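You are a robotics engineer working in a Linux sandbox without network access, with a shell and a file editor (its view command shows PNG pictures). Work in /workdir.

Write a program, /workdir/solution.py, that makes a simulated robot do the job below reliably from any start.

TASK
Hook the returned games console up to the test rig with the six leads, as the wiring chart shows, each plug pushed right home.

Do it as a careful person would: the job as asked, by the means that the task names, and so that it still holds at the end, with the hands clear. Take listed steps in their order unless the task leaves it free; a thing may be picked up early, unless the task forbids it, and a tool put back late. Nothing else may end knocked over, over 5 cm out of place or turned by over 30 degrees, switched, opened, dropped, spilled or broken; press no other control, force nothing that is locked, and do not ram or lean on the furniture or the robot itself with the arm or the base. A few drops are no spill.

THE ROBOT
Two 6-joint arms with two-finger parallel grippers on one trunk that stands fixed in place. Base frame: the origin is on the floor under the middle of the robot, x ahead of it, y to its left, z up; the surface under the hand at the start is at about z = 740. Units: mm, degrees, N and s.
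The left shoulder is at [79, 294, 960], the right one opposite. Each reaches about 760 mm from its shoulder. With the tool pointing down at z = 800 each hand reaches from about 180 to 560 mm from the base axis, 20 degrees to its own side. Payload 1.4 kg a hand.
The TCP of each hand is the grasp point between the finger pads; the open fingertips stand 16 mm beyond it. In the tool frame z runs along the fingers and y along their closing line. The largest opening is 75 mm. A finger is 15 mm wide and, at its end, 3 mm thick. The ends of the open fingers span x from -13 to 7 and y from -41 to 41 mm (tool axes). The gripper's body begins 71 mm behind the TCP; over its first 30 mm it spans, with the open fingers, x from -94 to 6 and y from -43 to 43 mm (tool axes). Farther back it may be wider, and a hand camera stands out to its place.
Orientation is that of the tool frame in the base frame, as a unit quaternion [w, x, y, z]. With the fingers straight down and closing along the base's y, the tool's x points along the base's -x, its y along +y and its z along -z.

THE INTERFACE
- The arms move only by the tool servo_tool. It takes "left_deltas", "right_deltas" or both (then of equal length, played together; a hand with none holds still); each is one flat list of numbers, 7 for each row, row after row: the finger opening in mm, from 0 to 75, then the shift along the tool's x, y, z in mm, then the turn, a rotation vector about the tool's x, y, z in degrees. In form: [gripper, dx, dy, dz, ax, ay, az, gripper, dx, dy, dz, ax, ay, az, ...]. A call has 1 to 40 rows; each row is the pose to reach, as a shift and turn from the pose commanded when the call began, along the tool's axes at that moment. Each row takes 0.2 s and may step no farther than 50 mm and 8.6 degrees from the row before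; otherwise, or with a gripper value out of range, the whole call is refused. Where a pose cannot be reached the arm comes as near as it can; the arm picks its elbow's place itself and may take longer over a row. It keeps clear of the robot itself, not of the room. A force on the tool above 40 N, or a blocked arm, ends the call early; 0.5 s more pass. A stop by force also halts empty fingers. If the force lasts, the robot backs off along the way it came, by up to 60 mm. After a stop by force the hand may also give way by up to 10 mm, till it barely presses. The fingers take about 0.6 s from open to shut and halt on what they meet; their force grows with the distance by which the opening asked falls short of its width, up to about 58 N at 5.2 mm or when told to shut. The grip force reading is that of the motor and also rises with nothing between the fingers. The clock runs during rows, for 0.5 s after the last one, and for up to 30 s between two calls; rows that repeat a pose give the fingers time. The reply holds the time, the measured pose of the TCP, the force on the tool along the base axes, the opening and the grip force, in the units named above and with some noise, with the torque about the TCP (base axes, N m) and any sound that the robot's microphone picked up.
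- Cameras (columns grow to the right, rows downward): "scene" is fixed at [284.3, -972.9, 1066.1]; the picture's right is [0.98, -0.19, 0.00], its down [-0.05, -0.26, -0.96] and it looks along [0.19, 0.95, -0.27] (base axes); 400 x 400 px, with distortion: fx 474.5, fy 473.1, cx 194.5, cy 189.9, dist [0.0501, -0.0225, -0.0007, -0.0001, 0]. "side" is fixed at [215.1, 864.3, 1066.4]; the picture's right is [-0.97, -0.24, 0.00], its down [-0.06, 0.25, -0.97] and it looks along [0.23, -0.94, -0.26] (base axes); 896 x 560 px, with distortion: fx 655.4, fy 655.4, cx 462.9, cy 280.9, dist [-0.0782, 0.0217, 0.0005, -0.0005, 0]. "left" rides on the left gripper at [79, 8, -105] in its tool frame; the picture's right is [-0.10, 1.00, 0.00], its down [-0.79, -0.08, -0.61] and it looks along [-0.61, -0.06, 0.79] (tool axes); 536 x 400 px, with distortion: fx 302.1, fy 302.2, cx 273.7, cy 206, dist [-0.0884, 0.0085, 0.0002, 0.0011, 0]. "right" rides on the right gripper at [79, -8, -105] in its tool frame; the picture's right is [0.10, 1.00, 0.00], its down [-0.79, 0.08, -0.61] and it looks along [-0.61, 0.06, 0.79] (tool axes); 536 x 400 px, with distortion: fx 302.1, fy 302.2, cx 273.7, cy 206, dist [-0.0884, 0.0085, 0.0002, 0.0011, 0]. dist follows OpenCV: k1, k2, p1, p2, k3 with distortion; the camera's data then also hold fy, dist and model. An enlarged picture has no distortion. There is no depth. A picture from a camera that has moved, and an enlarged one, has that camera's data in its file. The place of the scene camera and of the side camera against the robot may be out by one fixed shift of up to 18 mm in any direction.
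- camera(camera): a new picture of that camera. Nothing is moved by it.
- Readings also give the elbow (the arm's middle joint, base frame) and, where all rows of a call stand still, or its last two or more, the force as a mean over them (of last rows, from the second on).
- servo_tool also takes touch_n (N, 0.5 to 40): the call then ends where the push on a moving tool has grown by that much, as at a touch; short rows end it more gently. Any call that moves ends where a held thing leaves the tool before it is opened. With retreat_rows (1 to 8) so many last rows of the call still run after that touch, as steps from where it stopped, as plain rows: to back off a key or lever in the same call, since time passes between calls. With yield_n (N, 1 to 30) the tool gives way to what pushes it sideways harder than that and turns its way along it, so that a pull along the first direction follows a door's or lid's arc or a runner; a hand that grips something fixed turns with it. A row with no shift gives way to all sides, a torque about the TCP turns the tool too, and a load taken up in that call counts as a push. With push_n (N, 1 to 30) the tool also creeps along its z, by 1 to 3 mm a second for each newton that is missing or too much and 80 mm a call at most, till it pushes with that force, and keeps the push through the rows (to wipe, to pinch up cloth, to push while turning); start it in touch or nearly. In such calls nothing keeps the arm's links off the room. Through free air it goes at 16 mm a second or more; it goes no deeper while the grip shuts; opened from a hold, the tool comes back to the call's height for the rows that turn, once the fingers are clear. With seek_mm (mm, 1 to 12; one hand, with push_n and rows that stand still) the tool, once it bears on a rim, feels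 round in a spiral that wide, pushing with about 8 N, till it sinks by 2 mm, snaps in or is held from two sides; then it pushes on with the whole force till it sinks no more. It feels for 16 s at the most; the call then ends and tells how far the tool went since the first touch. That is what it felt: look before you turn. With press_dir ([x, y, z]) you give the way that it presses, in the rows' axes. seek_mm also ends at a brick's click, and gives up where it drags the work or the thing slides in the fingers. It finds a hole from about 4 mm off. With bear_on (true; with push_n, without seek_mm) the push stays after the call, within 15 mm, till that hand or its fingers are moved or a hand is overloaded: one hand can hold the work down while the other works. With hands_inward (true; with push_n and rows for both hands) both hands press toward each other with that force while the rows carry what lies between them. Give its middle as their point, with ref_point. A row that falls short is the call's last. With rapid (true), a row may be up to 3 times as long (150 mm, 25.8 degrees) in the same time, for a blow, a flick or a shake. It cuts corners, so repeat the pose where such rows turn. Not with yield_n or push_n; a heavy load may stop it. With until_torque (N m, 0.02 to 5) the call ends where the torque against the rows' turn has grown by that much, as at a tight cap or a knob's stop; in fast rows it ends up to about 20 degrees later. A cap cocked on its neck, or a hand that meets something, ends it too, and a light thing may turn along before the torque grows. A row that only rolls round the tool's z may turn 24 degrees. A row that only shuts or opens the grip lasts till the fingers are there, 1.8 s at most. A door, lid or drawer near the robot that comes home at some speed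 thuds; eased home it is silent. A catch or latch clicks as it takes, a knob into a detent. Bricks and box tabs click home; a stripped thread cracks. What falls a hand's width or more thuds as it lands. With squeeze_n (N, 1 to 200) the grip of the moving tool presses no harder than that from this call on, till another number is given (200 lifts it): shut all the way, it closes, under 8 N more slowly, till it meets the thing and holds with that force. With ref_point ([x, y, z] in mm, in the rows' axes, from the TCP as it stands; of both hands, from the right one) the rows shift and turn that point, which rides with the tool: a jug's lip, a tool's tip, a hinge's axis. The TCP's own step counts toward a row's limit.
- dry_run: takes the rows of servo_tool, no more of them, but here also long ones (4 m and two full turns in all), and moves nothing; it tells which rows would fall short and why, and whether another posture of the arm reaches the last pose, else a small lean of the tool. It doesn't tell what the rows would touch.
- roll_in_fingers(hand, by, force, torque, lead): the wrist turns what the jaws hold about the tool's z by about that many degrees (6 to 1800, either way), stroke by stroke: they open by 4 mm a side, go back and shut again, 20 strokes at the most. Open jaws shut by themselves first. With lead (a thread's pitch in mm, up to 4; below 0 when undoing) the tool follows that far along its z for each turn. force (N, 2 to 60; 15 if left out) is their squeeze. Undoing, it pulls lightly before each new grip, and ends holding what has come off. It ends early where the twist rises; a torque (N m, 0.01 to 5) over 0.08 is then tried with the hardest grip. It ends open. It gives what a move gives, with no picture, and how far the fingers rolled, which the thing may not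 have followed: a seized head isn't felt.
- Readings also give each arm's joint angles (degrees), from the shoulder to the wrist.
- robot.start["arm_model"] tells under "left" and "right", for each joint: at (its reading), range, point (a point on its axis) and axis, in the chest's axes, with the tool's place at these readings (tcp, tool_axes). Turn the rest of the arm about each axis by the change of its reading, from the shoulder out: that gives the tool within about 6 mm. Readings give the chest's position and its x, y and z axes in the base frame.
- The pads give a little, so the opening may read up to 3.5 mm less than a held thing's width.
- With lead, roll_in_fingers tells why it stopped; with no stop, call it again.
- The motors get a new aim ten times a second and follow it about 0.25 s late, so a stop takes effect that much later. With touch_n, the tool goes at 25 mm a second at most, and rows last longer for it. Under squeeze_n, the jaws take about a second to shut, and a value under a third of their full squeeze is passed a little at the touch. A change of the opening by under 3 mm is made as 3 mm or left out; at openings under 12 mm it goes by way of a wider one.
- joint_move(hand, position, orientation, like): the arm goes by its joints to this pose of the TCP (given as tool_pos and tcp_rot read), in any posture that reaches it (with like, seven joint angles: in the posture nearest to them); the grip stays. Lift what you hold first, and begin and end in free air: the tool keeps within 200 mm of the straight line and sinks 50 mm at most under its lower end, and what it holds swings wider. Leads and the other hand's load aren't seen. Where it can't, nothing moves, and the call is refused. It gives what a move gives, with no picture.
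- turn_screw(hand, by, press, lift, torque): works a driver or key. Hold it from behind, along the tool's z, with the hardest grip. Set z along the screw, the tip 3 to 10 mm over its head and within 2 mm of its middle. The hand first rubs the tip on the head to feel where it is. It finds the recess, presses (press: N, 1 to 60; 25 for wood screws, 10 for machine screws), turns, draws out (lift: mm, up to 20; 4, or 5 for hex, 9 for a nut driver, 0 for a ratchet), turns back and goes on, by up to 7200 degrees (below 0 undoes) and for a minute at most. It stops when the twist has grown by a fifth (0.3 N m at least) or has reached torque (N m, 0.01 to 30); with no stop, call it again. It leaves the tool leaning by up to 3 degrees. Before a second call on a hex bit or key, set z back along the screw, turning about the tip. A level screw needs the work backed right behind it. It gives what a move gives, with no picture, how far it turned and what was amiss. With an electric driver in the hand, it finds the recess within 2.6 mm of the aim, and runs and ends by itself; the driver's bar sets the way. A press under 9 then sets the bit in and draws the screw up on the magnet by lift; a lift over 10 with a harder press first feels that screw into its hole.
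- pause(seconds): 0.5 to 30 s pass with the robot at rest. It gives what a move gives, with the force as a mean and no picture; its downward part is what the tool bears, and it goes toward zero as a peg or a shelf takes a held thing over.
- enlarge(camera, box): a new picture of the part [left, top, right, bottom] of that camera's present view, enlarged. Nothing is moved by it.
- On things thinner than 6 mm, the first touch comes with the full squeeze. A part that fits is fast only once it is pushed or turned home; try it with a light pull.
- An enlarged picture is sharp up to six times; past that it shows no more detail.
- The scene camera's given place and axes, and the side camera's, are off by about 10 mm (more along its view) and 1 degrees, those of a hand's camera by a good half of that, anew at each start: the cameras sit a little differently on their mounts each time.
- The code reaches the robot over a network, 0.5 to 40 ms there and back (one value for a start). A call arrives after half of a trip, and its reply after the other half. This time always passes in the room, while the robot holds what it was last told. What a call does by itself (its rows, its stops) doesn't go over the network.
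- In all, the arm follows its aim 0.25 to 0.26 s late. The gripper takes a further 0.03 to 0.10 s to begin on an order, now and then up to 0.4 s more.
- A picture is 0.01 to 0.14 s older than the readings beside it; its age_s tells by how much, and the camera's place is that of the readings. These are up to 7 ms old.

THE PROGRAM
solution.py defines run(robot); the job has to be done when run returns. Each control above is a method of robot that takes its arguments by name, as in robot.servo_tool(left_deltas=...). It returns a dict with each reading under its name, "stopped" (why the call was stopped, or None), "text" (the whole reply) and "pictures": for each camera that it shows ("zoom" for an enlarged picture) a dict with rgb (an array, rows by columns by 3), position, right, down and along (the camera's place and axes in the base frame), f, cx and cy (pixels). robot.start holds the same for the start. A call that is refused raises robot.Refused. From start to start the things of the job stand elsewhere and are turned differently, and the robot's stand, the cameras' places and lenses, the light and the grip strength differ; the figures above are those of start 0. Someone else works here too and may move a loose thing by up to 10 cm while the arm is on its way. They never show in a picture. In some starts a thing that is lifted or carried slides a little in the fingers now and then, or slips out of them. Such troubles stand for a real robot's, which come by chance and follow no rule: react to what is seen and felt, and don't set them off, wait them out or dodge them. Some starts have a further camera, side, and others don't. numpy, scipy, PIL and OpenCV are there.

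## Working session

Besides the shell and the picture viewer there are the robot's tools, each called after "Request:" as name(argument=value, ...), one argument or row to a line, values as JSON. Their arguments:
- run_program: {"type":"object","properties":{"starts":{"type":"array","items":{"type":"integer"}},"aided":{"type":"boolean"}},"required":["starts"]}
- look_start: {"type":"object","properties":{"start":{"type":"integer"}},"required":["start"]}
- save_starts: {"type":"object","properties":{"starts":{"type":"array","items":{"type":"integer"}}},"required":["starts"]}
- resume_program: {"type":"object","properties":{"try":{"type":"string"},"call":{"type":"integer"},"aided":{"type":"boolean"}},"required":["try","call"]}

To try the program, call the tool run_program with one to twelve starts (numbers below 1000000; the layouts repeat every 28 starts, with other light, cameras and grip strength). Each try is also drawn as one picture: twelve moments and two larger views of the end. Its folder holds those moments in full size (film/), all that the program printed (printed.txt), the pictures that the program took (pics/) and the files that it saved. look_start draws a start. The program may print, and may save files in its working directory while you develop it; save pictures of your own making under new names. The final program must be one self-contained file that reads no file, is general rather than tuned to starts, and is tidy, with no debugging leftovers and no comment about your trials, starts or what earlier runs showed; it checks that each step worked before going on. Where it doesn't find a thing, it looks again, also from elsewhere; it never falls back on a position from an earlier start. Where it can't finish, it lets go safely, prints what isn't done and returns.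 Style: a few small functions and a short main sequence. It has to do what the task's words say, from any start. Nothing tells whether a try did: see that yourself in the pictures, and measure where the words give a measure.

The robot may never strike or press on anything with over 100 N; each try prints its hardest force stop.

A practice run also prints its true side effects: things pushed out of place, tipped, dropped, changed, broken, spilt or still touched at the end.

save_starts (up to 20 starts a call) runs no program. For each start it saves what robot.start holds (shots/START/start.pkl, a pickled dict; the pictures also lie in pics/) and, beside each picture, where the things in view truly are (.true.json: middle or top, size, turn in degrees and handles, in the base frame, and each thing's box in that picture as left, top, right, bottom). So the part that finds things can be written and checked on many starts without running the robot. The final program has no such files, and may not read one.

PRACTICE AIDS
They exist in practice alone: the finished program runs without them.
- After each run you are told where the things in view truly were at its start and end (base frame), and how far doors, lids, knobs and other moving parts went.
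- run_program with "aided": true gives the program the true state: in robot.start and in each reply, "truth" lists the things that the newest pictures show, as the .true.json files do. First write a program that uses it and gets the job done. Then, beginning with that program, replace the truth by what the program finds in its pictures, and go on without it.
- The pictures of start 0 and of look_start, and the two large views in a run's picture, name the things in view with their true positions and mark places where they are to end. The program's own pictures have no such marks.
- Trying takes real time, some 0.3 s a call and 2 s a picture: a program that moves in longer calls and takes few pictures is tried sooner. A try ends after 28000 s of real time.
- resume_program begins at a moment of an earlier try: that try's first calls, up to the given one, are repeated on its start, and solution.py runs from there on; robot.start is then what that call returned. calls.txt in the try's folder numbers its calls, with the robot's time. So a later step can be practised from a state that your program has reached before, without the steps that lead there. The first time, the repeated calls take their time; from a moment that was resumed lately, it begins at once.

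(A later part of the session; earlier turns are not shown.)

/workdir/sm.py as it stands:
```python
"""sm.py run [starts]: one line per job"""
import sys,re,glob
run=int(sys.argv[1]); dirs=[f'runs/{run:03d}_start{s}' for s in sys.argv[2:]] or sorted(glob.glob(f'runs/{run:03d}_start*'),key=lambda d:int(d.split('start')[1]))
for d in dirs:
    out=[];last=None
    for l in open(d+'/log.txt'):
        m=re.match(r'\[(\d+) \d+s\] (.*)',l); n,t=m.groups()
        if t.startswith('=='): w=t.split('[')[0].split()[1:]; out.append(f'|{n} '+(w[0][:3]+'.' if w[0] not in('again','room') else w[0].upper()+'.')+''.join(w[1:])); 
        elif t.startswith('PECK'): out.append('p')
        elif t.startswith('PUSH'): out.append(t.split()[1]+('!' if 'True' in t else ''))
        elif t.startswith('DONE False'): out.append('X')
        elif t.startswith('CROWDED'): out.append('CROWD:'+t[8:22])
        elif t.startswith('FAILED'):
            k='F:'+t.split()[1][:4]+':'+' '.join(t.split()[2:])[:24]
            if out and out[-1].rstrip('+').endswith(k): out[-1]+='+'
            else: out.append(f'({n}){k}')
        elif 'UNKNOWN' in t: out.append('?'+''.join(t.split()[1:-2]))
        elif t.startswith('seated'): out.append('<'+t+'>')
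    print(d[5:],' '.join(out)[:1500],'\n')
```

```bash
cd /workdir && python3 sm.py 37
```

```text
037_start29 |73 red.VIDEO p 15 21! |139 red.VIDEOIN p 15! |204 gre.AUDIOIN p 15 21! |270 gre.AUDIO p 15 21! |341 bla.DCIN p 15! |392 bla.DCOUT p 15! |454 whi.USB1 p 15 21! |518 whi.DRIVE p 15! |585 blu.USB2 p 15 21! |660 blu.STICK p 15! |727 yel.NET p 15 21! |791 yel.NETIN p 15 21! <seated 12> <seated 12> 

037_start32 |76 gre.AUDIO p 15 21! |138 gre.AUDIOIN p 15 21! |208 red.VIDEO p 15 21! |276 red.VIDEOIN p 15! |340 whi.USB1 p 15 21! |408 whi.DRIVE p p p p p p X |534 whi.DRIVE (539)F:conn:the arm was stopped |565 whi.DRIVE p 15! |628 blu.USB2 p 15! |683 blu.STICK p 15 21! |755 yel.NETIN p 15! |811 yel.NET p 15 21! |883 bla.DCOUT p 15! |941 bla.DCIN (952)F:serv:the socket isn't to be s X |979 bla.DCIN (990)F:serv:the socket isn't to be s X |1017 bla.DCIN (1034)F:serv:the hand is held back X (1036)F:conn:the arm was stopped |1074 bla.DCIN p 15 21 27 33 39 X |1153 AGAIN.DCIN5.09 15! <seated 12> <seated 12> 

037_start33 |73 gre.AUDIO p 15 21! |137 gre.AUDIOIN p 15! |198 red.VIDEO p 15! |265 red.VIDEOIN p 15 21! |332 bla.DCOUT p 15 21! |400 bla.DCIN CROWD:the plug isn't |444 bla.DCIN p 15 21! |517 yel.NET p 15 21! |572 yel.NETIN p 15 21! |642 whi.USB1 p 15 21! |702 whi.DRIVE p 15! |762 blu.STICK CROWD:there is no ro |801 blu.STICK p 15! |857 blu.USB2 (870)F:serv:the socket isn't to be s X |897 blu.USB2 p 15 21 27! <seated 12> <seated 12> 

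037_start40 |79 gre.AUDIO p 15! |136 gre.AUDIOIN p 15! |198 red.VIDEO p 15! |261 red.VIDEOIN p 15! |335 bla.DCOUT p p 15 21 27 33 (408)F:serv:the hand is held back X (432)F:find:the arm was stopped+++ (438)F:conn:no loose plug is to be s |462 bla.DCOUT p p p 15 p p p X |586 bla.DCOUT p 15 21 27! (656)F:find:what lies there isn't th |661 bla.DCIN (671)F:serv:the arm was stopped X (695)F:find:the arm was stopped |701 bla.DCOUT p 15 21! (770)F:find:no plug is seen there |775 whi.DRIVE p p p p p p X |910 whi.USB1 p p p p 15 21! |1011 whi.DRIVE p p p p 15! |1127 blu.USB2 p 15 21! |1191 blu.STICK p 15 21! |1255 yel.NETIN p 15! |1317 yel.NET (1328)F:serv:the socket isn't to be s X |1355 yel.NET (1366)F:serv:the socket isn't to be s X |1393 yel.NET p 15! ?NET <seated 11> |1476 bla.DCIN p 15! ?USB1 <seated 12> <seated 12> 

037_start41 |50 ROOM.red |87 gre.AUDIO p 15! |139 gre.AUDIOIN p 15! |197 red.VIDEO p 15! |248 red.VIDEOIN p 15 21! |318 bla.DCOUT p 15! |379 bla.DCIN p 15! |438 blu.USB2 p 15 21! |498 blu.STICK p 15! |570 yel.NETIN p 15! |629 yel.NET p 15 21! |706 whi.DRIVE CROWD:there is no ro |743 whi.DRIVE CROWD:there is no ro (746)F:rise:it found no way there; n |784 whi.USB1 CROWD:there is no ro (801)F:rise:it found no way there; n |825 whi.DRIVE p 15 21! |888 whi.USB1 CROWD:there is no ro |925 whi.USB1 CROWD:there is no ro <seated 11> |998 whi.USB1 CROWD:there is no ro |1035 whi.USB1 CROWD:there is no ro |1072 whi.USB1 CROWD:there is no ro |1109 whi.USB1 CROWD:there is no ro |1146 whi.USB1 CROWD:there is no ro |1183 whi.USB1 CROWD:there is no ro <seated 11> |1256 whi.USB1 CROWD:there is no ro |1293 whi.USB1 CROWD:there is no ro |1330 whi.USB1 p p 15 21 27 33! <seated 12> <seated 12> 

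037_start45 |50 ROOM.blue |87 red.VIDEO p 15 p 15 21! |176 red.VIDEOIN p 15 21! |249 whi.USB1 p 15 21! |313 whi.DRIVE p p p p p p X |446 whi.DRIVE p 15 21 27 33 39 p p p p p X |677 whi.DRIVE p 15! |737 bla.DCOUT p 15! |797 bla.DCIN CROWD:something is i (839)F:find:what lies there isn't th (842)F:find:no plug is seen there+ (848)F:find:what lies there isn't th (848)F:conn:no loose plug is to be s (869)F:find:what lies there isn't th+ (875)F:find:no plug is seen there (878)F:find:what lies there isn't th (878)F:conn:no loose plug is to be s (899)F:find:what lies there isn't th++ (908)F:find:no plug is seen there (908)F:conn:no loose plug is to be s (929)F:find:what lies there isn't th+++ (938)F:conn:no loose plug is to be s |962 blu.USB2 p 15! |1021 blu.STICK p 15! |1091 yel.NETIN p 15! |1149 yel.NET p 15! |1226 gre.AUDIO CROWD:something is i |1267 gre.AUDIOIN p 15! (1332)F:find:no plug is seen there |1337 gre.AUDIO p 15! <seated 11> |1430 bla.DCIN p 15! ?NET <seated 12> <seated 12> 

037_start46 |73 blu.USB2 p 15! |131 blu.STICK p 15! |194 yel.NETIN p p p p p 15 21! |307 yel.NET CROWD:something is i |348 yel.NET CROWD:something is i |389 yel.NET CROWD:something is i |430 yel.NET p p p 15! |528 gre.AUDIO p 15 21! |584 gre.AUDIOIN p 15 21! |652 red.VIDEO p 15! |708 red.VIDEOIN p 15 p 15 p 15! |800 bla.DCIN p 15! |852 bla.DCOUT p 15! |916 whi.USB1 p 15 21! |983 whi.DRIVE p 15 21! <seated 12> ?NET <seated 12> 

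037_start50 |50 ROOM.blue |87 whi.USB1 p 15! |158 whi.DRIVE p 15! |219 blu.USB2 p 15 21! |281 blu.STICK p 15! |344 yel.NETIN p 15 p 15! |425 yel.NET p 15 21! |495 gre.AUDIOIN p 15 21! |559 gre.AUDIO p 15 21! |643 red.VIDEO p 15! |709 red.VIDEOIN p 15 21! |782 bla.DCIN p 15! |849 bla.DCOUT p 15! <seated 12> <seated 12> 

037_start54 |50 ROOM.red |65 ROOM.yellow |103 gre.AUDIO p 15 21! |170 gre.AUDIOIN p 15! |229 red.VIDEO CROWD:something is i |271 red.VIDEO CROWD:something is i |314 red.VIDEO p 15! |368 red.VIDEOIN p 15 21! |444 bla.DCOUT p 15 21! |510 bla.DCIN p 15! |572 whi.USB1 p 15! |628 whi.DRIVE p 15 21! |704 yel.NET p 15 21! |781 yel.NETIN p 15 21! |848 blu.USB2 (859)F:serv:the socket isn't to be s X (882)F:find:the arm was stopped |888 blu.STICK p 15 21! |948 blu.USB2 p 15 21! <seated 12> ?USB2 <seated 12> 

037_start55 |73 gre.AUDIO p 15! |132 gre.AUDIOIN p 15! |200 red.VIDEO p 15! |260 red.VIDEOIN p 15 21! |326 bla.DCOUT p 15! (383)F:find:what lies there isn't th+ (389)F:find:no plug is seen there+ (392)F:conn:no loose plug is to be s |415 bla.DCIN p 15 21! |481 whi.USB1 p 15 21 27! |551 whi.DRIVE p p p p p p X |683 whi.DRIVE p p p p p 15! |804 blu.USB2 p p 15! |887 blu.STICK p 15! |948 yel.NETIN p 15! |1006 yel.NET p 15 21! <seated 12> <seated 12> 

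037_start63 |73 gre.AUDIO p 15 21! |143 gre.AUDIOIN p 15 21! |210 red.VIDEO p 15 21! |270 red.VIDEOIN p 15 21! |341 bla.DCIN p 15! |395 bla.DCOUT p 15 21! |462 blu.USB2 p 15! |517 blu.STICK p 15 21! |586 yel.NET p 15! |648 yel.NETIN p 15! |713 whi.USB1 p 15 21 27! |776 whi.DRIVE p 15! <seated 12> <seated 12> 

037_start65 |73 red.VIDEO CROWD:there is no ro (83)F:conn:no plug is seen there |107 red.VIDEO CROWD:there is no ro |146 red.VIDEO p p p 15! |247 red.VIDEOIN p 15! |306 gre.AUDIO p 15! |367 gre.AUDIOIN p 15! |434 bla.DCIN CROWD:something is i |475 bla.DCIN p 15 21! |551 bla.DCOUT p 15! |621 blu.USB2 p 15 21! |682 blu.STICK p p 15! |774 yel.NET p 15! |833 yel.NETIN p 15! |899 whi.USB1 p 15! |959 whi.DRIVE p 15 21! <seated 12> <seated 12> 
```

```bash
cd /workdir && cat src/a_head.py src/b_view.py src/c_face.py src/d_plug.py src/d_spot.py
```

```text
"""Wire the games console to the test rig with the six leads.

Lengths are in mm, angles in degrees, poses are 4 x 4 matrices.  A plug's frame has its origin in the middle of the
body's front, x toward the tip and z up.  A socket's frame has its origin on the box's face, x into the box, z up.
"""
import itertools
from collections import namedtuple
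from contextlib import suppress

import cv2
import numpy as np
from PIL import Image, ImageDraw, ImageFont
from scipy.spatial.transform import Rotation

Lead = namedtuple("Lead", "name hand body tip hole cable")
Socket = namedtuple("Socket", "face y lead label light_label")

# body: length, width, height; tip: its length; hole: width and height, or a diameter; cable: its length
BLACK = Lead("black", "left", (32, 13, 13), 10, (7.0,), 370)
RED = Lead("red", "left", (34, 21, 12), 9, (15.6, 6.1), 366)
GREEN = Lead("green", "left", (28, 12, 12), 14, (4.9,), 288)
WHITE = Lead("white", "right", (32, 17, 10), 9, (13.8, 6.2), 280)
BLUE = Lead("blue", "right", (32, 17, 10), 9, (13.8, 6.2), 370)
YELLOW = Lead("yellow", "right", (30, 15, 14), 14, (13.5, 9.6), 375)
LEADS = (BLACK, RED, GREEN, WHITE, BLUE, YELLOW)

# The wiring chart, with each socket's place along the console's face or along the row of the rig's boxes.
SOCKETS = (
    Socket("console", 115, BLACK, "DC IN", False), Socket("rig", 412, BLACK, "DC OUT", True),
    Socket("console", 69, RED, "VIDEO", False), Socket("rig", 307.2, RED, "VIDEO IN", True),
    Socket("console", 23, GREEN, "AUDIO", False), Socket("rig", 232, GREEN, "AUDIO IN", True),
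    Socket("console", -23, WHITE, "USB 1", False), Socket("rig", -210.2, WHITE, "DRIVE", False),
    Socket("console", -69, BLUE, "USB 2", False), Socket("rig", -310, BLUE, "STICK", True),
    Socket("console", -115, YELLOW, "NET", False), Socket("rig", -412, YELLOW, "NET IN", True),
)
LETTER_WIDTH = {" ": 3.26, "I": 3.26, "1": 6.55, "2": 6.55, "T": 7.2, "E": 7.85, "S": 7.85, "V": 7.85, "O": 9.15}
BENCH = 740
SOCKET_HEIGHT = 34


class Setback(Exception):
    """A step didn't work out."""


class Crowded(Setback):
    """A plug can't be gripped where it lies."""


def check(condition, trouble, kind=Setback):
    if not condition:
        raise kind(trouble)


# ---------------------------------------------------------------- geometry

def pose(shift=(0, 0, 0), turn=(0, 0, 0)):
    T = np.eye(4)
    T[:3, :3] = Rotation.from_rotvec(np.radians(turn)).as_matrix()
    T[:3, 3] = shift
    return T


def offset(A, B):
    """The shift and turn that lead from pose A to pose B, in A's axes."""
    D = np.linalg.solve(A, B)
    return np.r_[D[:3, 3], np.degrees(Rotation.from_matrix(D[:3, :3]).as_rotvec())]


def moved(T, step):
    return T @ pose(step[:3], step[3:])


def apply(T, points):
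    return np.asarray(points, float) @ T[:3, :3].T + T[:3, 3]


def unit(v):
    return v / (np.linalg.norm(v, axis=-1, keepdims=True) + 1e-12)


def heading(T):
    return np.degrees(np.arctan2(T[1, 0], T[0, 0]))


def roll_of(T):
    return np.degrees(np.arctan2(T[2, 1], T[2, 2]))


def grid(us, vs):
    return np.meshgrid(np.asarray(us, float), np.asarray(vs, float))


# ---------------------------------------------------------------- pictures

class View:
    """A picture with its camera, and a mask of what hides the scene in it."""

    def __init__(self, picture):
        self.rgb = cv2.GaussianBlur(picture["rgb"].astype(np.float32), (0, 0), 0.6)
        axes = Rotation.from_matrix(np.array([picture[k] for k in ("right", "down", "along")]).T)
        self.camera = pose(picture["position"], np.degrees(axes.as_rotvec()))
        self.focus = np.array([picture["f"], picture.get("fy", picture["f"])])
        self.centre = np.array([picture["cx"], picture["cy"]])
        self.dist = np.asarray(picture.get("dist", np.zeros(5)), float)
        self.clear = np.ones(self.rgb.shape[:2], np.uint8)

    @property
    def eye(self):
        return self.camera[:3, 3]

    def pixel(self, points):
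        d = (points - self.eye) @ self.camera[:3, :3]
        x, y = np.moveaxis(np.clip(d[..., :2] / np.maximum(d[..., 2:], 1), -1.8, 1.8), -1, 0)
        k1, k2, p1, p2, _ = self.dist
        r2 = x * x + y * y
        k = 1 + k1 * r2 + k2 * r2 * r2
        bent = [x * k + 2 * p1 * x * y + p2 * (r2 + 2 * x * x), y * k + 2 * p2 * x * y + p1 * (r2 + 2 * y * y)]
        return np.stack(bent, -1) * self.focus + self.centre

    def scale(self, point):
        """Pixels to the millimetre at that point."""
        return self.focus[0] / ((point - self.eye) @ self.camera[:3, 2])

    def sample(self, pixels):
        """The colours at these pixels, and whether each is a clear sight of the scene."""
        u, v = pixels[..., 0].astype(np.float32), pixels[..., 1].astype(np.float32)
        return (cv2.remap(self.rgb, u, v, cv2.INTER_LINEAR, borderMode=cv2.BORDER_REPLICATE),
                cv2.remap(self.clear, u, v, cv2.INTER_NEAREST) > 0)

    def hide(self, corners):
        """Mask the convex solid with these corners."""
        cv2.fillConvexPoly(self.clear, cv2.convexHull(np.round(self.pixel(corners)).astype(np.int32)), 0)


def solve_pose(view, start, prior, spread, points, pixels, normals, noise):
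    """The pose near the prior at which each model point lies on its pixel, as measured along its normal."""
    def misses(x):
        return ((view.pixel(apply(moved(prior, x), points)) - pixels) * normals).sum(1) / noise

    x = offset(prior, start)
    for width in (30, 10, 5, 3, 2, 2):
        r = misses(x)
        J = np.array([misses(x + 0.01 * e) - r for e in np.eye(6)]).T / 0.01
        weighted = J.T / (1 + (r / width) ** 2)
        x = x - np.linalg.solve(weighted @ J + np.diag(np.power(spread, -2.0)), weighted @ r + x / np.square(spread))
    return moved(prior, x), np.abs(misses(x))


# ---------------------------------------------------------------- the boxes' faces

def draw_socket(socket):
    """How a socket looks with its label and plate: 10 pixels to the mm, the hole at column 400 and row 300."""
    tile = np.full((700, 800), 190 if socket.face == "console" else 80 if socket.light_label else 150, np.uint8)
    if socket.face == "rig":
        tile[300 - 124:300 + 125, 400 - 191:400 + 192] = 200
    half = np.round(np.array(socket.lead.hole) * 5).astype(int)
    if len(half) == 1:
        cv2.circle(tile, (400, 300), int(half[0]), 60, -1)
    else:
        tile[300 - half[1]:301 + half[1], 400 - half[0]:401 + half[0]] = 60
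    ink = Image.new("L", tile.shape[::-1])
    widths = [10 * LETTER_WIDTH.get(letter, 8.5) for letter in socket.label]
    for letter, left, width in zip(socket.label, 397 - sum(widths) / 2 + np.cumsum([0] + widths), widths):
        ImageDraw.Draw(ink).text((left + width / 2, 541), letter, 255, ImageFont.load_default(110), "ms", stroke_width=3)
    return np.float32(tile + np.asarray(ink) / 255 * ((200.0 if socket.light_label else 50.0) - tile))


TILES = {socket: draw_socket(socket) for socket in SOCKETS}


def marks(socket):
    """Patches by which a socket is known, as (y, z, half width, half height) from its hole."""
    half = sum(LETTER_WIDTH.get(letter, 8.5) for letter in socket.label) / 2
    found = [(0, 0, socket.lead.hole[0] / 2 + 3, socket.lead.hole[-1] / 2 + 3)]
    found += [(y, -20, 7, 6) for y in np.linspace(4 - half, half - 4, int(half / 4.2) + 1)]
    if socket.face == "rig":
        found += [(17 * i, 10 * k, 6, 5) for i in (-1, 1) for k in (-1, 1)]
    return found


def masked_match(image, seen, patch):
    """The correlation of a patch with the seen part of an image at each shift."""
    def slide(a, b):
        return cv2.matchTemplate(a, b, cv2.TM_CCORR)

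    m = seen.astype(np.float32)
    image, patch, ones = (image - image.mean()) * m, patch - patch.mean(), np.ones_like(patch)
    n = slide(m, ones) + 1e-3
    a, b = slide(image, ones), slide(m, patch)
    image_spread = np.maximum(slide(image * image, ones) - a * a / n, 0) + 2 * n
    patch_spread = np.maximum(slide(m, patch * patch) - b * b / n, 1e-3)
    enough = (n > 0.55 * patch.size) & (patch_spread > 0.55 * (patch * patch).sum())
    return np.where(enough, (slide(image, patch) - a * b / n) / np.sqrt(image_spread * patch_spread), -1)


def match_mark(view, frame, socket, mark, reach, step):
    """How far from its supposed place on the face a socket's mark is seen, and how like it is, or None."""
    def ticks(middle, half):
        return middle - step * np.arange(-round(half / step), round(half / step) + 1)

    y, z, wide, high = mark
    ys, zs = grid(ticks(y, wide + reach), ticks(z, high + reach))
    colours, seen = view.sample(view.pixel(apply(frame, np.stack([0 * ys, ys, zs], -1))))
    if seen.sum() * step ** 2 < 2 * wide * high:
        return None
    us, vs = grid(400 - 10 * ticks(y, wide), 300 - 10 * ticks(z, high))
    blur = 10 * max(0.9 / view.scale(frame[:3, 3]), 0.6 * step)
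    patch = cv2.remap(cv2.GaussianBlur(TILES[socket], (0, 0), min(blur, 15)), np.float32(us), np.float32(vs), 1)
    score = masked_match(cv2.GaussianBlur(colours[..., 1], (0, 0), 0.5), seen, patch)
    row, col = np.unravel_index(score.argmax(), score.shape)
    near = score[row - 1:row + 2, col - 1:col + 2]
    if score[row, col] < 0.62 or near.shape != (3, 3) or near.min() < 0:
        return None
    peak = [0.5 * (a - c) / (a - 2 * b + c - 1e-9) for a, b, c in (near[1], near[:, 1])]
    return *(step * (np.array(score.shape[::-1]) // 2 - (col, row) - peak)), score[row, col]


def agreeing(matches, slack):
    """The best set of matches that one shift, with a slight turn and scale, explains."""
    own = matches[:, 0] + 1j * matches[:, 1]
    seen = own + matches[:, 2] + 1j * matches[:, 3]
    apart, seen_apart = own - own[:, None], seen - seen[:, None]
    stretch = (seen_apart + 1e-6) / (apart + 1e-6)
    fits = abs(stretch[..., None] * apart[:, None] - seen_apart[:, None]) < slack + 0.02 * abs(apart[:, None])
    fits = (fits & (abs(stretch - 1) < 0.08 * slack)[..., None]).reshape(-1, len(own))
    return matches[fits[(fits @ (matches[:, 4] - 0.5)).argmax()]]


def fit_socket(view, socket, prior, spread, reach):
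    """A socket's pose within reach of the prior, by all the marks on its face, and how many of them agree."""
    frame = prior
    for reach, step in ((reach, 0.6), (min(reach, 6), 0.5), (2, 0.3)):
        found = [(other.y - socket.y + mark[0], mark[1], *match)
                 for other in SOCKETS if other.face == socket.face for mark in marks(other)
                 if (match := match_mark(view, frame @ pose((0, other.y - socket.y, 0)), other, mark, reach, step))]
        if len(found) < 2:
            return prior, 0
        used = agreeing(np.array(found), 3 * step)
        own = np.c_[-0.5 * (used[:, 1] == 0), used[:, :2]]
        pixels = view.pixel(apply(frame, np.c_[np.zeros(len(used)), used[:, :2] + used[:, 2:4]]))
        noise = view.scale(apply(frame, own.mean(0))) * step * np.where(used[:, 1] == -20, 1.1, 0.35)
        frame, misses = solve_pose(view, frame, prior, spread, own.repeat(2, 0), pixels.repeat(2, 0),
                                   np.tile(np.eye(2), (len(used), 1)), noise.repeat(2))
    return frame, (misses.reshape(-1, 2).max(1) < 3).sum()

# ---------------------------------------------------------------- plugs

ROUNDING = 1.5  # of a body's edges
RIM = 0.2  # the shaded rim by which a body looks smaller than it is
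MAP_STEP = 1.5  # a pixel's size in a map of the bench


def corners(low, high):
    return np.array(list(itertools.product(*zip(low, high))), float)


def body_corners(lead, margin=0.0, tip=0.0, boot=0.0):
    length, width, height = lead.body
    high = np.array([tip, width / 2, height / 2]) + margin
    return corners(np.array([-length - boot, -width / 2, -height / 2]) - margin, high)


def silhouette(view, plug, solid, rounding):
    """Points round a box with rounded edges as the view sees it, with their outward normals, in the plug's frame."""
    ring = solid[cv2.convexHull(np.float32(view.pixel(apply(plug, solid))), returnPoints=False).ravel()]
    sides, sight = np.roll(ring, -1, 0) - ring, apply(np.linalg.inv(plug), view.eye) - ring
    outward = unit(np.cross(sides, sight))
    outward *= np.sign((outward * (ring - solid.mean(0))).sum(1))[:, None]
    points, normals = [], []
    for start, side, normal, before, ray in zip(ring, sides, outward, np.roll(outward, 1, 0), sight):
        shares = np.linspace(0, 1, int(np.clip(np.linalg.norm(np.cross(side, unit(ray))), 2, 14)))
        points += [start] + [start + share * side for share in shares]
        normals += [unit(normal + before)] + [normal] * len(shares)
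    return np.array(points) + rounding * np.array(normals), np.array(normals)


def outline(view, lead, plug):
    """The part of the body's silhouette that the cable's boot doesn't hide."""
    points, normals = silhouette(view, plug, body_corners(lead, -ROUNDING), ROUNDING - RIM)
    boot = apply(plug, np.outer(np.arange(1, 16), [-1, 0, 0]) + [-lead.body[0], 0, 0])
    apart = np.linalg.norm(view.pixel(apply(plug, points))[:, None] - view.pixel(boot), axis=2).min(1)
    free = apart > 4 * view.scale(boot[0])
    return points[free], normals[free]


def tip_outline(view, lead, plug):
    """The part of the tip's silhouette that the body doesn't hide."""
    half = np.array([lead.hole[0], lead.hole[-1]]) / 2 - 1.3
    points, normals = silhouette(view, plug, corners((0, *-half), (lead.tip - 0.5, *half)), 0.5)
    body = cv2.convexHull(np.float32(view.pixel(apply(plug, body_corners(lead, 0.5)))))
    free = [cv2.pointPolygonTest(body, pixel.tolist(), False) < 0 for pixel in view.pixel(apply(plug, points))]
    return points[free], normals[free]


def likeness(rgb, lead, bench):
    """From 0 to 1, how much these colours are like the lead's; bench is the colour of the lit bench."""
    r, g, b = np.moveaxis(np.log((rgb + 6) / (bench + 6)), -1, 0)
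    tint = np.maximum(np.maximum(r, g), b) - np.minimum(np.minimum(r, g), b)
    grey = np.clip(2 - tint / 0.2, 0, 1)
    return np.clip({"red": (r - g - 0.5 * abs(g - b)) / 0.5, "green": (g - np.maximum(r, b)) / 0.25,
                    "blue": (np.minimum(b - r, 2 * (b - g))) / 0.5, "yellow": (np.minimum(r, g) - b - 0.1) / 0.6,
                    "black": grey * (-g - 0.45) / 0.45, "white": grey * (g - 0.03) / 0.25}[lead.name], 0, 1)


def edge_strengths(view, lead, bench, pixels, normals, steps):
    """How much like the plug's border the picture is at each of the steps along each normal."""
    spots = pixels[:, None] + steps[:, None] * normals[:, None]
    (inner, seen), (outer, seen_too) = (view.sample(spots + 1.2 * k * normals[:, None]) for k in (-1, 1))
    change = np.linalg.norm((inner - outer) / (inner + outer + 30), axis=-1)
    drop = likeness(inner, lead, bench) - likeness(outer, lead, bench)
    return change, np.tanh(change / 0.08) * (0.6 + drop) * (seen & seen_too)


def fit_plug(view, lead, prior, spread, tries, bench):
    """The pose of a plug in a view and the share of its outline that is seen there.

    Of the tries, each a step from the prior, those whose outlines lie best on the picture's edges are refined.
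    """
    def projected(plug, points, normals):
        pixels = view.pixel(apply(plug, points))
        return pixels, unit(view.pixel(apply(plug, points + 0.1 * normals)) - pixels)

    def support(plug, shape, slack):
        if len(shape[0]) == 0:
            return 0.0, 0.0
        steps = np.linspace(-slack, slack, 5) * scale
        change, strength = edge_strengths(view, lead, bench, *projected(plug, *shape), steps)
        return np.tanh(change / 0.08).max(1).mean(), strength.max(1).mean()

    def score(plug, body, tip, slack):
        strain = np.square(offset(prior, plug) / spread).sum()
        return support(plug, body, slack)[1] + 0.015 * len(tip[0]) ** 0.8 * support(plug, tip, 0.7)[0] - 0.012 * strain

    def refined(plug):
        for reach in (1.6, 1.0, 0.6, 0.5):
            points, normals = outline(view, lead, plug)
            pixels, normals = projected(plug, points, normals)
            steps = np.arange(-1, 1, 0.5 / max(reach * scale, 2.5)) * max(reach * scale, 2.5)
            change, strength = edge_strengths(view, lead, bench, pixels, normals, steps)
            best = (strength * np.sqrt(change) * (1 - 0.4 * (steps / steps[0]) ** 2)).argmax(1)
            at = np.arange(len(best)), best
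            weight = np.maximum(change - 0.6 * change[at][:, None], 0) * (abs(steps - steps[best][:, None]) < 2)
            pixels = pixels + normals * (weight @ steps / (weight.sum(1) + 1e-9))[:, None]
            good = strength[at] > 0.15
            plug, misses = solve_pose(view, plug, prior, np.divide(spread, 3), points[good], pixels[good],
                                      normals[good], max(0.15 * scale, 0.4))
        seen = max(view.sample(pixels[None])[1].sum(), 0.4 * len(pixels))
        share = np.minimum(strength[at][good] / 0.6, 1)[misses < 2].sum() / seen
        return score(plug, outline(view, lead, plug), tip_outline(view, lead, plug), 0.25), plug, share

    scale = view.scale(prior[:3, 3])
    shapes = {roll: [shape(view, lead, prior @ pose(turn=(roll, 0, 0))) for shape in (outline, tip_outline)]
              for roll in set(tries[:, 3])}
    scores = np.array([score(moved(prior, step), *shapes[step[3]], 0.7) for step in tries])
    fits = []
    while len(fits) < 5 and scores.max() > -9:
        step = tries[scores.argmax()]
        fits.append(refined(moved(prior, step)))
        scores[np.linalg.norm((tries - step) * (1, 1, 1, 0.15, 0.4, 0.3), axis=1) < 3.2] = -9
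    return max(fits, key=lambda fit: fit[0])[1:]


def plug_shapes(like, lead):
    """Where a map of likeness shows a plug with its cable behind it, as (score, place, way) in complex numbers."""
    def along(us, vs):
        """The likeness on these lines of each try, as an array of tries by us by vs."""
        spots = np.complex64((tries[:, None, None] + ways[:, None, None] * np.add.outer(us, 1j * np.array(vs))) / MAP_STEP)
        flat = spots.reshape(len(tries), -1)
        return cv2.remap(like, flat.real.copy(), flat.imag.copy(), cv2.INTER_LINEAR).reshape(spots.shape)

    length, width, height = lead.body
    blobs = cv2.GaussianBlur(like, (0, 0), 4 / MAP_STEP) - cv2.GaussianBlur(like, (0, 0), 14 / MAP_STEP)
    shifts = np.add.outer(np.arange(-10, 11, 2) + length / 2, [-2j, 0, 2j]).ravel()
    ways = np.repeat(np.exp(1j * np.radians(np.arange(0, 360, 5))), len(shifts))
    lengthwise = np.linspace(2 - length, -2, 10)
    for row, col in np.argwhere((blobs > 0.15) & (blobs == cv2.dilate(blobs, np.ones((19, 19))))):
        tries = MAP_STEP * (col + 1j * row) + ways * np.resize(shifts, len(ways))
        body = sum(along(lengthwise, [2 - size / 2, 0, size / 2 - 2]).mean(1).min(1) for size in (width, height)) / 2
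        sides = along(lengthwise, [-width / 2 - 8, width / 2 + 8]).mean(1).max(1)
        ahead = along(np.arange(lead.tip + 7, lead.tip + 20, 3), [-3, 0, 3]).max(2).mean(1)
        rear = along(-length - np.arange(8, 32, 3), [-9, -3, -1.5, 0, 1.5, 3, 9])
        shoulders = rear[..., [0, -1]].max(2).mean(1)
        cable = rear[..., 1:-1].max(2).mean(1) - shoulders
        scores = (body - np.max([sides, ahead, shoulders], 0)) * (0.5 + 0.5 * np.clip(2 * cable, 0, 1)) + 0.1 * cable
        yield scores.max(), tries[scores.argmax()], ways[scores.argmax()]


def spot_plugs(view, lead):
    """The places on the bench that look like a plug of this lead, as (score, pose), the best first."""
    xs, ys = grid(np.arange(150, 600, MAP_STEP), view.eye[1] + np.arange(-260, 260, MAP_STEP))
    points = np.stack([xs, ys, np.full_like(xs, BENCH + lead.body[2] / 2)], -1)
    colours, seen = view.sample(view.pixel(points))
    colours[~seen] = np.median(colours[seen], 0)
    bench, found = np.float32(cv2.medianBlur(np.uint8(colours), 41)), []
    for sheen in (1, 1.3):
        for score, place, way in plug_shapes(np.float32(likeness(colours, lead, sheen * bench) * seen), lead):
            plug = pose(points[0, 0] + (place.real, place.imag, 0), (0, 0, np.angle(way, True)))
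            if score > 0.25 and view.sample(view.pixel(apply(plug, body_corners(lead, 1, 6, 10)))[None])[1].all():
                found.append((score, plug))
    return sorted(found, key=lambda spot: -spot[0])


def cable_behind(view, lead, plug):
    """By how much it looks more like the lead's cable behind a plug's body than in front of it."""
    def cable(xs, ys):
        colours, seen = view.sample(view.pixel(apply(plug, np.stack([xs, ys, 0 * xs - 1], -1))))
        return (likeness(colours, lead, np.median(colours, (0, 1))) * seen)[abs(ys[:, 0]) < 6].max(0).mean()

    xs, ys = grid(range(15, 28, 2), range(-15, 16))
    return cable(-lead.body[0] - xs, ys) - cable(xs, ys)
```

```bash
cd /workdir && cat src/e_hand.py src/f_find.py
```

```text
# ---------------------------------------------------------------- arms

JOINTS = [0, 1, 3, 4, 5, 6]
FRICTION = np.array([0.26, 0.95, 0.55, 0.35, 0.4, 0.33])  # how far each joint trails its aim
RUN_UP = np.array([1.3, 3, 2.6, 1.8, 1.6, 1.5])  # how far each joint has to turn till it trails steadily
MOST_SAG = np.array([2, 2.5, 2.5, 6, 6, 4])  # how far each joint's aim may be set off against a load
STIFFNESS = np.array([80, 80, 80, 10, 10, 10])  # N m to the radian
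FINGER = ((16, -7, 2.6), (0, -17, 5.2), (-16, -29, 9.2), (-52, -57, 23), (-71, -94, 25))  # z, front x, thickness
FINGER_BACK = 6.5
FINGERTIP = 16.5  # how far below the TCP the leaning fingers end
TILT = 25  # the fingers' forward lean on a plug, which keeps them off the boxes
MOST_LEAN = 48  # how far the fingers may lean sideways on the bench


def tool_at(point, yaw=0.0, tilt=0.0):
    return pose(point, (0, 0, yaw)) @ pose(turn=(0, 180 - tilt, 0))


def finger_pieces(opening, margin):
    """The corners of convex pieces that make up the fingers, in the tool's frame."""
    for side, ends in itertools.product((-1, 1), zip(FINGER, FINGER[1:])):
        yield np.array([(x, side * (opening / 2 + y), z + margin) for z, front, thick in ends
                        for x in (front - margin, FINGER_BACK + margin) for y in (-margin, thick + margin)])


class Hand:
    """One arm with its gripper and camera.  Its poses are those that the motors read."""

    def __init__(self, robot, side):
        self.robot, self.side, self.sign = robot, side, 1 if side == "left" else -1
        self.model = {key: np.array(value, float) for key, value in robot.start["arm_model"][side].items()}
        self.chest = np.round(robot.start["chest position"])
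        self.snapped, self.grip, self.lag, self.drive, self.sags = False, 75, np.zeros(6), np.zeros(6), [np.zeros(6)]
        self.read(robot.start)
        self.aim, self.aim_known = self.tool, False
        self.lens = View(robot.start["pictures"][side])
        self.told_mount = self.mount = None
        self.bench, self.faces, self.turns = None, {}, {}

    def call(self, control, **arguments):
        try:
            reply = getattr(self.robot, control)(**arguments)
        except self.robot.Refused as refusal:
            raise Setback(str(refusal)) from refusal
        self.snapped |= "snap" in str(reply.get("heard"))
        if reply.get('heard'): say('  HEARD', control, reply['heard'])  # DEV
        return reply

    def read(self, reply):
        w, x, y, z = reply[self.side + "_tcp_rot"]
        self.tool = pose(reply[self.side + "_tool_pos"], np.degrees(Rotation.from_quat([x, y, z, w]).as_rotvec()))
        self.force = np.array(reply[self.side + "_wrist_force"])  # DEV
        self.opening = reply[self.side + "_width"]
        self.posture = list(reply[self.side + "_joint angles"])
        self.joints = np.array(self.posture)[JOINTS]
        self.stopped = reply.get("stopped") or "out of reach" in reply.get("text", "")
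        self.reply = reply  # DEV

    def forward(self, joints):
        """The tool's pose at these joint angles, and how it shifts and turns for a degree of each."""
        T, axes, pivots = pose(self.chest), [], []
        for k, angle in zip(JOINTS, joints):
            axis, pivot = unit(self.model["axis"][k]), self.model["point"][k]
            axes.append(T[:3, :3] @ axis)
            pivots.append(apply(T, pivot))
            T = T @ pose(pivot, axis * (angle - self.model["at"][k])) @ pose(-pivot)
        T = T @ pose(self.model["tcp"], np.degrees(Rotation.from_matrix(self.model["tool_axes"].T).as_rotvec()))
        return T, np.c_[np.radians(np.cross(axes, T[:3, 3] - pivots)), axes].T

    def inverse(self, tool):
        joints = self.joints.copy()
        for _ in range(30):
            T, J = self.forward(joints)
            step = np.linalg.lstsq(J, (offset(T, tool).reshape(2, 3) @ T[:3, :3].T).ravel(), rcond=None)[0]
            joints += step * min(1, 20 / (abs(step).max() + 1e-9))
            if abs(step).max() < 1e-3:
                break
        return (joints + 180) % 360 - 180

    def jump(self, tool):
        """Go by the joints, in free air."""
        x, y, z, w = Rotation.from_matrix(tool[:3, :3]).as_quat().tolist()
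        self.read(self.call("joint_move", hand=self.side, position=tool[:3, 3].tolist(), orientation=[w, x, y, z],
                            like=self.posture))
        self.aim, self.aim_known = tool, not self.stopped

    def send(self, *aims, speed=150, grip=None, wait=0, may_stop=False):
        """Lead the arm's aim through these poses."""
        self.grip = self.grip if grip is None else grip
        path = [self.aim]
        for aim in aims:
            start, step = path[-1], offset(path[-1], aim)
            rows = int(max(np.linalg.norm(step[:3]) / (0.2 * speed), np.linalg.norm(step[3:]) / max(8, speed / 30))) + 1
            path += [moved(start, step * (k + 1) / rows) for k in range(rows)]
        path = path[1:] + path[-1:] * wait
        for first in range(0, len(path), 40):
            part = path[first:first + 40]
            rows = [float(value) for aim in part for value in (self.grip, *offset(self.aim, aim))]
            self.read(self.call("servo_tool", **{self.side + "_deltas": rows}, rapid=speed > 250))
            self.aim = part[-1]
            if self.stopped:
                say('  STOP', self.reply['stopped'], [l for l in self.reply['text'].split('\n') if 'out of reach' in l])  # DEV
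                self.aim, self.aim_known = self.tool, False
                check(may_stop, "the arm was stopped")
                return

    def rise(self):
        """Go up into free air, and there make sure of the aim."""
        if self.aim[2, 3] < 830:
            self.send(pose((0, 0, 850 - self.aim[2, 3])) @ self.aim, may_stop=True)
        if not self.aim_known:
            with suppress(Setback):
                self.jump(pose((0, 0, np.clip(870 - self.tool[2, 3], -10, 15))) @ self.tool)

    def travel(self, tool, may_stop=False):
        """Rise and go to a pose with open fingers, turning the way round that the wrist can."""
        self.rise()
        self.lag = np.median(self.sags, 0) + self.drive
        midway = self.forward((self.joints + self.inverse(tool)) / 2)[0]
        midway[:3, 3] = (self.aim + tool)[:3, 3] / 2
        self.send(midway, tool, speed=240, grip=75, may_stop=may_stop)

    def strain(self, tool):
        """By how many degrees a joint would leave its handy range at this pose; below 0 where there's some to spare."""
        joints, (low, high) = self.inverse(tool), self.model["range"][JOINTS].T
        if abs(offset(self.forward(joints)[0], tool)).max() > 1:
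            return 99
        return max(24 - joints[2], joints[2] - high[2] + 15, *(low + 3 - joints), *(joints - high + 3))

    def can_reach(self, tool):
        return self.strain(tool) < 0

    def line_up(self, tool, run, within, tries):
        """Come to rest at a pose after a run, so that each joint's friction is taken up for going on that way."""
        goal = self.inverse(tool)
        run_up = goal - self.inverse(pose(np.negative(run)) @ tool)
        drive, run_up = np.sign(run_up) * FRICTION, np.sign(run_up) * np.maximum(abs(run_up), RUN_UP)
        self.lag, self.drive = self.lag - self.drive + drive, drive
        for _ in range(tries):
            self.send(*(self.forward(goal + self.lag - share * run_up)[0] for share in (1, 1, *np.linspace(1, 0, 9))))
            error, miss = goal - self.inverse(self.tool), self.tool[:3, 3] - tool[:3, 3]
            self.lag += np.clip(error, -2, 2) * np.clip(abs(error) / 0.3, 0.5, 1)
            self.lag = drive + np.clip(self.lag - drive, -MOST_SAG, MOST_SAG)
            say('   line', miss, self.lag - self.drive)  # DEV
            if np.linalg.norm(np.cross(miss, unit(run))) < within and np.linalg.norm(miss) < 3 * within:
                self.sags.append(self.lag - drive)
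                break
        check(np.linalg.norm(miss) < 16, "the hand is held back")

    def aim_for(self, tool, push=(0, 0, 0), point=(0, 0, 0)):
        """The aim that brings the lined-up tool to a pose, and makes a point of it push there with a force."""
        joints = self.inverse(tool)
        wrench = np.r_[push, np.cross(tool[:3, :3] @ point, push) * np.radians(1)]
        torque = np.degrees(self.forward(joints)[1].T @ wrench) / 1000
        return self.forward(joints + self.lag + np.degrees(torque / STIFFNESS))[0]

    def relax(self):
        """Stop pushing on what the tool holds or touches."""
        self.send(self.forward(self.inverse(self.tool) + self.lag - self.drive)[0], speed=240, may_stop=True)

    def view(self, picture):
        """A picture of this hand's camera, with the fingers masked."""
        view = View(picture)
        if self.mount is None:
            self.told_mount = self.mount = np.linalg.solve(self.tool, view.camera)
        view.tool = view.camera @ np.linalg.inv(self.told_mount)
        view.camera = view.tool @ self.mount
        for piece in (*finger_pieces(self.opening, 0.3), corners((-94, -62, -85), (9, 62, -58))):
            view.hide(apply(view.tool, piece))
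        return view

    def look(self, at=None, span=0):
        """The camera's whole view, or an enlarged one that reaches span mm to each side of a point."""
        if at is None:
            return self.view(self.call("camera", camera=self.side)["pictures"][self.side])
        self.lens.camera, size = self.tool @ self.mount, np.array(self.lens.rgb.shape[1::-1])
        half = size / 2 * np.clip(2 * span * self.lens.scale(at) / size[0], 1 / 6, 0.98)
        middle = np.clip(self.lens.pixel(at), half, size - half)
        box = np.round(np.r_[middle - half, middle + half]).astype(int).tolist()
        return self.view(self.call("enlarge", camera=self.side, box=box)["pictures"]["zoom"])

    def find_fingertips(self, views):
        """Learn where the camera sits against the open fingers, from views in which only they stay the same."""
        slopes, angles = grid(np.arange(-0.42, 0.42, 0.001), np.radians(np.arange(24, 40, 0.05)))
        rays = np.stack([-np.sin(angles), slopes, np.cos(angles)], -1)
        image = np.max([v.sample(v.pixel(v.eye + 99 * rays @ v.tool[:3, :3].T))[0].mean(2) for v in views], 0)
        dark = image < (np.median(image) + np.percentile(image, 2)) / 2
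        tips = []
        for columns in (slopes[0] < 0, slopes[0] >= 0):
            _, parts = cv2.connectedComponents(np.uint8(dark & columns))
            finger = parts == np.bincount(parts[-1][parts[-1] > 0]).argmax()
            row = np.argmax(finger.sum(1) > 6) + 20
            tips.append((angles[row, 0], slopes[row][finger[row]].mean()))
        (angle, slope), (skew, spread) = np.mean(tips, 0), np.subtract(tips[1], tips[0])
        sight = np.array([-np.sin(angle), slope, np.cos(angle)])
        self.mount = pose(turn=-np.degrees(skew / spread) * sight) @ self.mount
        self.mount[:3, 3] = (FINGER_BACK, 0, 11.3) - sight * (self.opening + 2.9) / spread
        say('camera roll', -np.degrees(skew / spread), self.mount[:3, 3] - self.told_mount[:3, 3])  # DEV
        self.bench = np.median(views[1].rgb[:150].reshape(-1, 3), 0)


# ---------------------------------------------------------------- finding things

def park(hand):
    hand.travel(tool_at((330, hand.sign * 480, 900)), may_stop=True)


def look_from(hand, point, tilt):
    """A view with the open hand at a point, leaning forward by the tilt or as much more as the arm needs."""
    for tool in (tool_at(point, 0, tilt + more) for more in range(0, 30, 4)):
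        if hand.can_reach(tool):
            hand.travel(tool, may_stop=True)
            break
    return hand.look()


def squared(view, seen):
    """Where the hand would have to go to reach the origin of a frame that is seen turned, though it stands square."""
    return view.tool[:3, 3] + (seen[:3, 3] - view.tool[:3, 3]) @ seen[:3, :3]


def note_face(hand, view, socket, seen):
    """Keep the place of the middle of a socket's face, and the turn with which this hand sees it."""
    hand.faces[socket.face] = squared(view, seen) - (0, socket.y, 0)
    hand.turns[socket.face] = pose(-seen[:3, 3]) @ seen


def search_socket(view, socket, guess):
    """The best fit of a socket near the guess or beside it, and the number of marks that agree with it."""
    best = guess, 0
    for y, x in ((0, 0), *itertools.product((-35, 35, -70, 70, -105, 105, -140, 140), (0,)), (0, -45), (0, 45)):
        fit = fit_socket(view, socket, guess @ pose((x, y, 0)), (20, 40, 12, 4, 4, 5), 24)
        best = max(best, fit, key=lambda fit: fit[1])
        if best[1] >= 20:
            break
    return best


def find_face(hand, name, guess):
    """Find the rig's or the console's face round about a guess at its middle.  Tells whether it was found."""
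    socket = sorted((socket for socket in SOCKETS if socket.face == name), key=lambda s: -hand.sign * s.y)[1]
    guess = guess + (0, socket.y, 0)
    for x, y in ((-115, -40), (-125, -130), (-125, 60), (-160, -80), (-95, 10)):
        view = look_from(hand, (guess[0] + x, guess[1] + hand.sign * y, 847), 20)
        seen, count = search_socket(view, socket, pose(guess))
        say(name, 'face', offset(np.eye(4), seen), count)  # DEV
        if count >= 15:
            note_face(hand, view, socket, seen)
            return True
    return False


def room_before_boxes(hand, points):
    """How far each of these points lies in front of the boxes."""
    console, rig = hand.faces["console"], hand.faces["rig"]
    limit = np.where(abs(points[..., 1] - rig[1]) < 475, rig[0], 999)
    return np.where(abs(points[..., 1] - console[1]) < 160, console[0], limit) - points[..., 0]


def survey(hand, shift=0):
    """Views of the bench on this hand's side, set right by the turn with which the hand sees the boxes."""
    ys = [hand.sign * max(hand.sign * hand.faces["rig"][1] + y + 2 * shift, y / 2 - 25) for y in (440, 255, 70)]
    views = [look_from(hand, (310 + shift, y, 915), -10) for y in ys[::-1]]
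    views += [look_from(hand, (425 + shift, y, 905), 11) for y in ys]
    for view in views:
        view.camera = pose(view.tool[:3, 3]) @ hand.turns["rig"].T @ pose(-view.tool[:3, 3]) @ view.camera
    return views


def may_be_loose(hand, lead, plug, ports):
    """Whether a plug that is seen there would be neither on a box nor in one of the ports."""
    middle = apply(plug, (-lead.body[0] / 2, 0, 0))
    plugged = abs(heading(plug)) < 35 and any(np.linalg.norm((middle - port)[:2]) < 55 for port in ports)
    return room_before_boxes(hand, middle) > -12 and not plugged


def loose_plugs(hand, views, lead, ports=()):
    """The likely places of the lead's loose plugs, the likeliest first."""
    found = []
    for score, plug in sorted((spot for view in views for spot in spot_plugs(view, lead)), key=lambda s: -s[0]):
        same = [spot for spot in found if np.linalg.norm(spot[1][:3, 3] - plug[:3, 3]) < 50]
        score *= np.clip(room_before_boxes(hand, plug[:3, 3]) / 30, 0.3, 1)
        if same:
            same[0][0] += 0.3 * score * (same[0][1][:3, 0] @ plug[:3, 0] > 0.8)
        elif may_be_loose(hand, lead, plug, ports):
            found.append([score, plug])
    found.sort(key=lambda spot: (abs(spot[1][1, 3] - hand.faces["rig"][1]) > 550, -spot[0]))
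    say(lead.name, [(round(float(s), 2), *np.r_[p[:2, 3], heading(p)].astype(int).tolist()) for s, p in found[:4]])  # DEV
    return [plug for _, plug in found]


def both_ends(lead, plugs):
    """The ends of a lead that lies stretched out: the likeliest of these plugs, and the one that goes with it."""
    if not plugs:
        return []
    length = lead.cable + 2 * lead.body[0] + 20
    opposite = plugs[0] @ pose((-length, 0, 0), (0, 0, 180))
    others = [plug for plug in plugs if plug[:3, 0] @ opposite[:3, 0] > 0.5
              and -70 < np.linalg.norm(plug[:3, 3] - plugs[0][:3, 3]) - length < 35]
    return [plugs[0], (others + [opposite])[0]]
```

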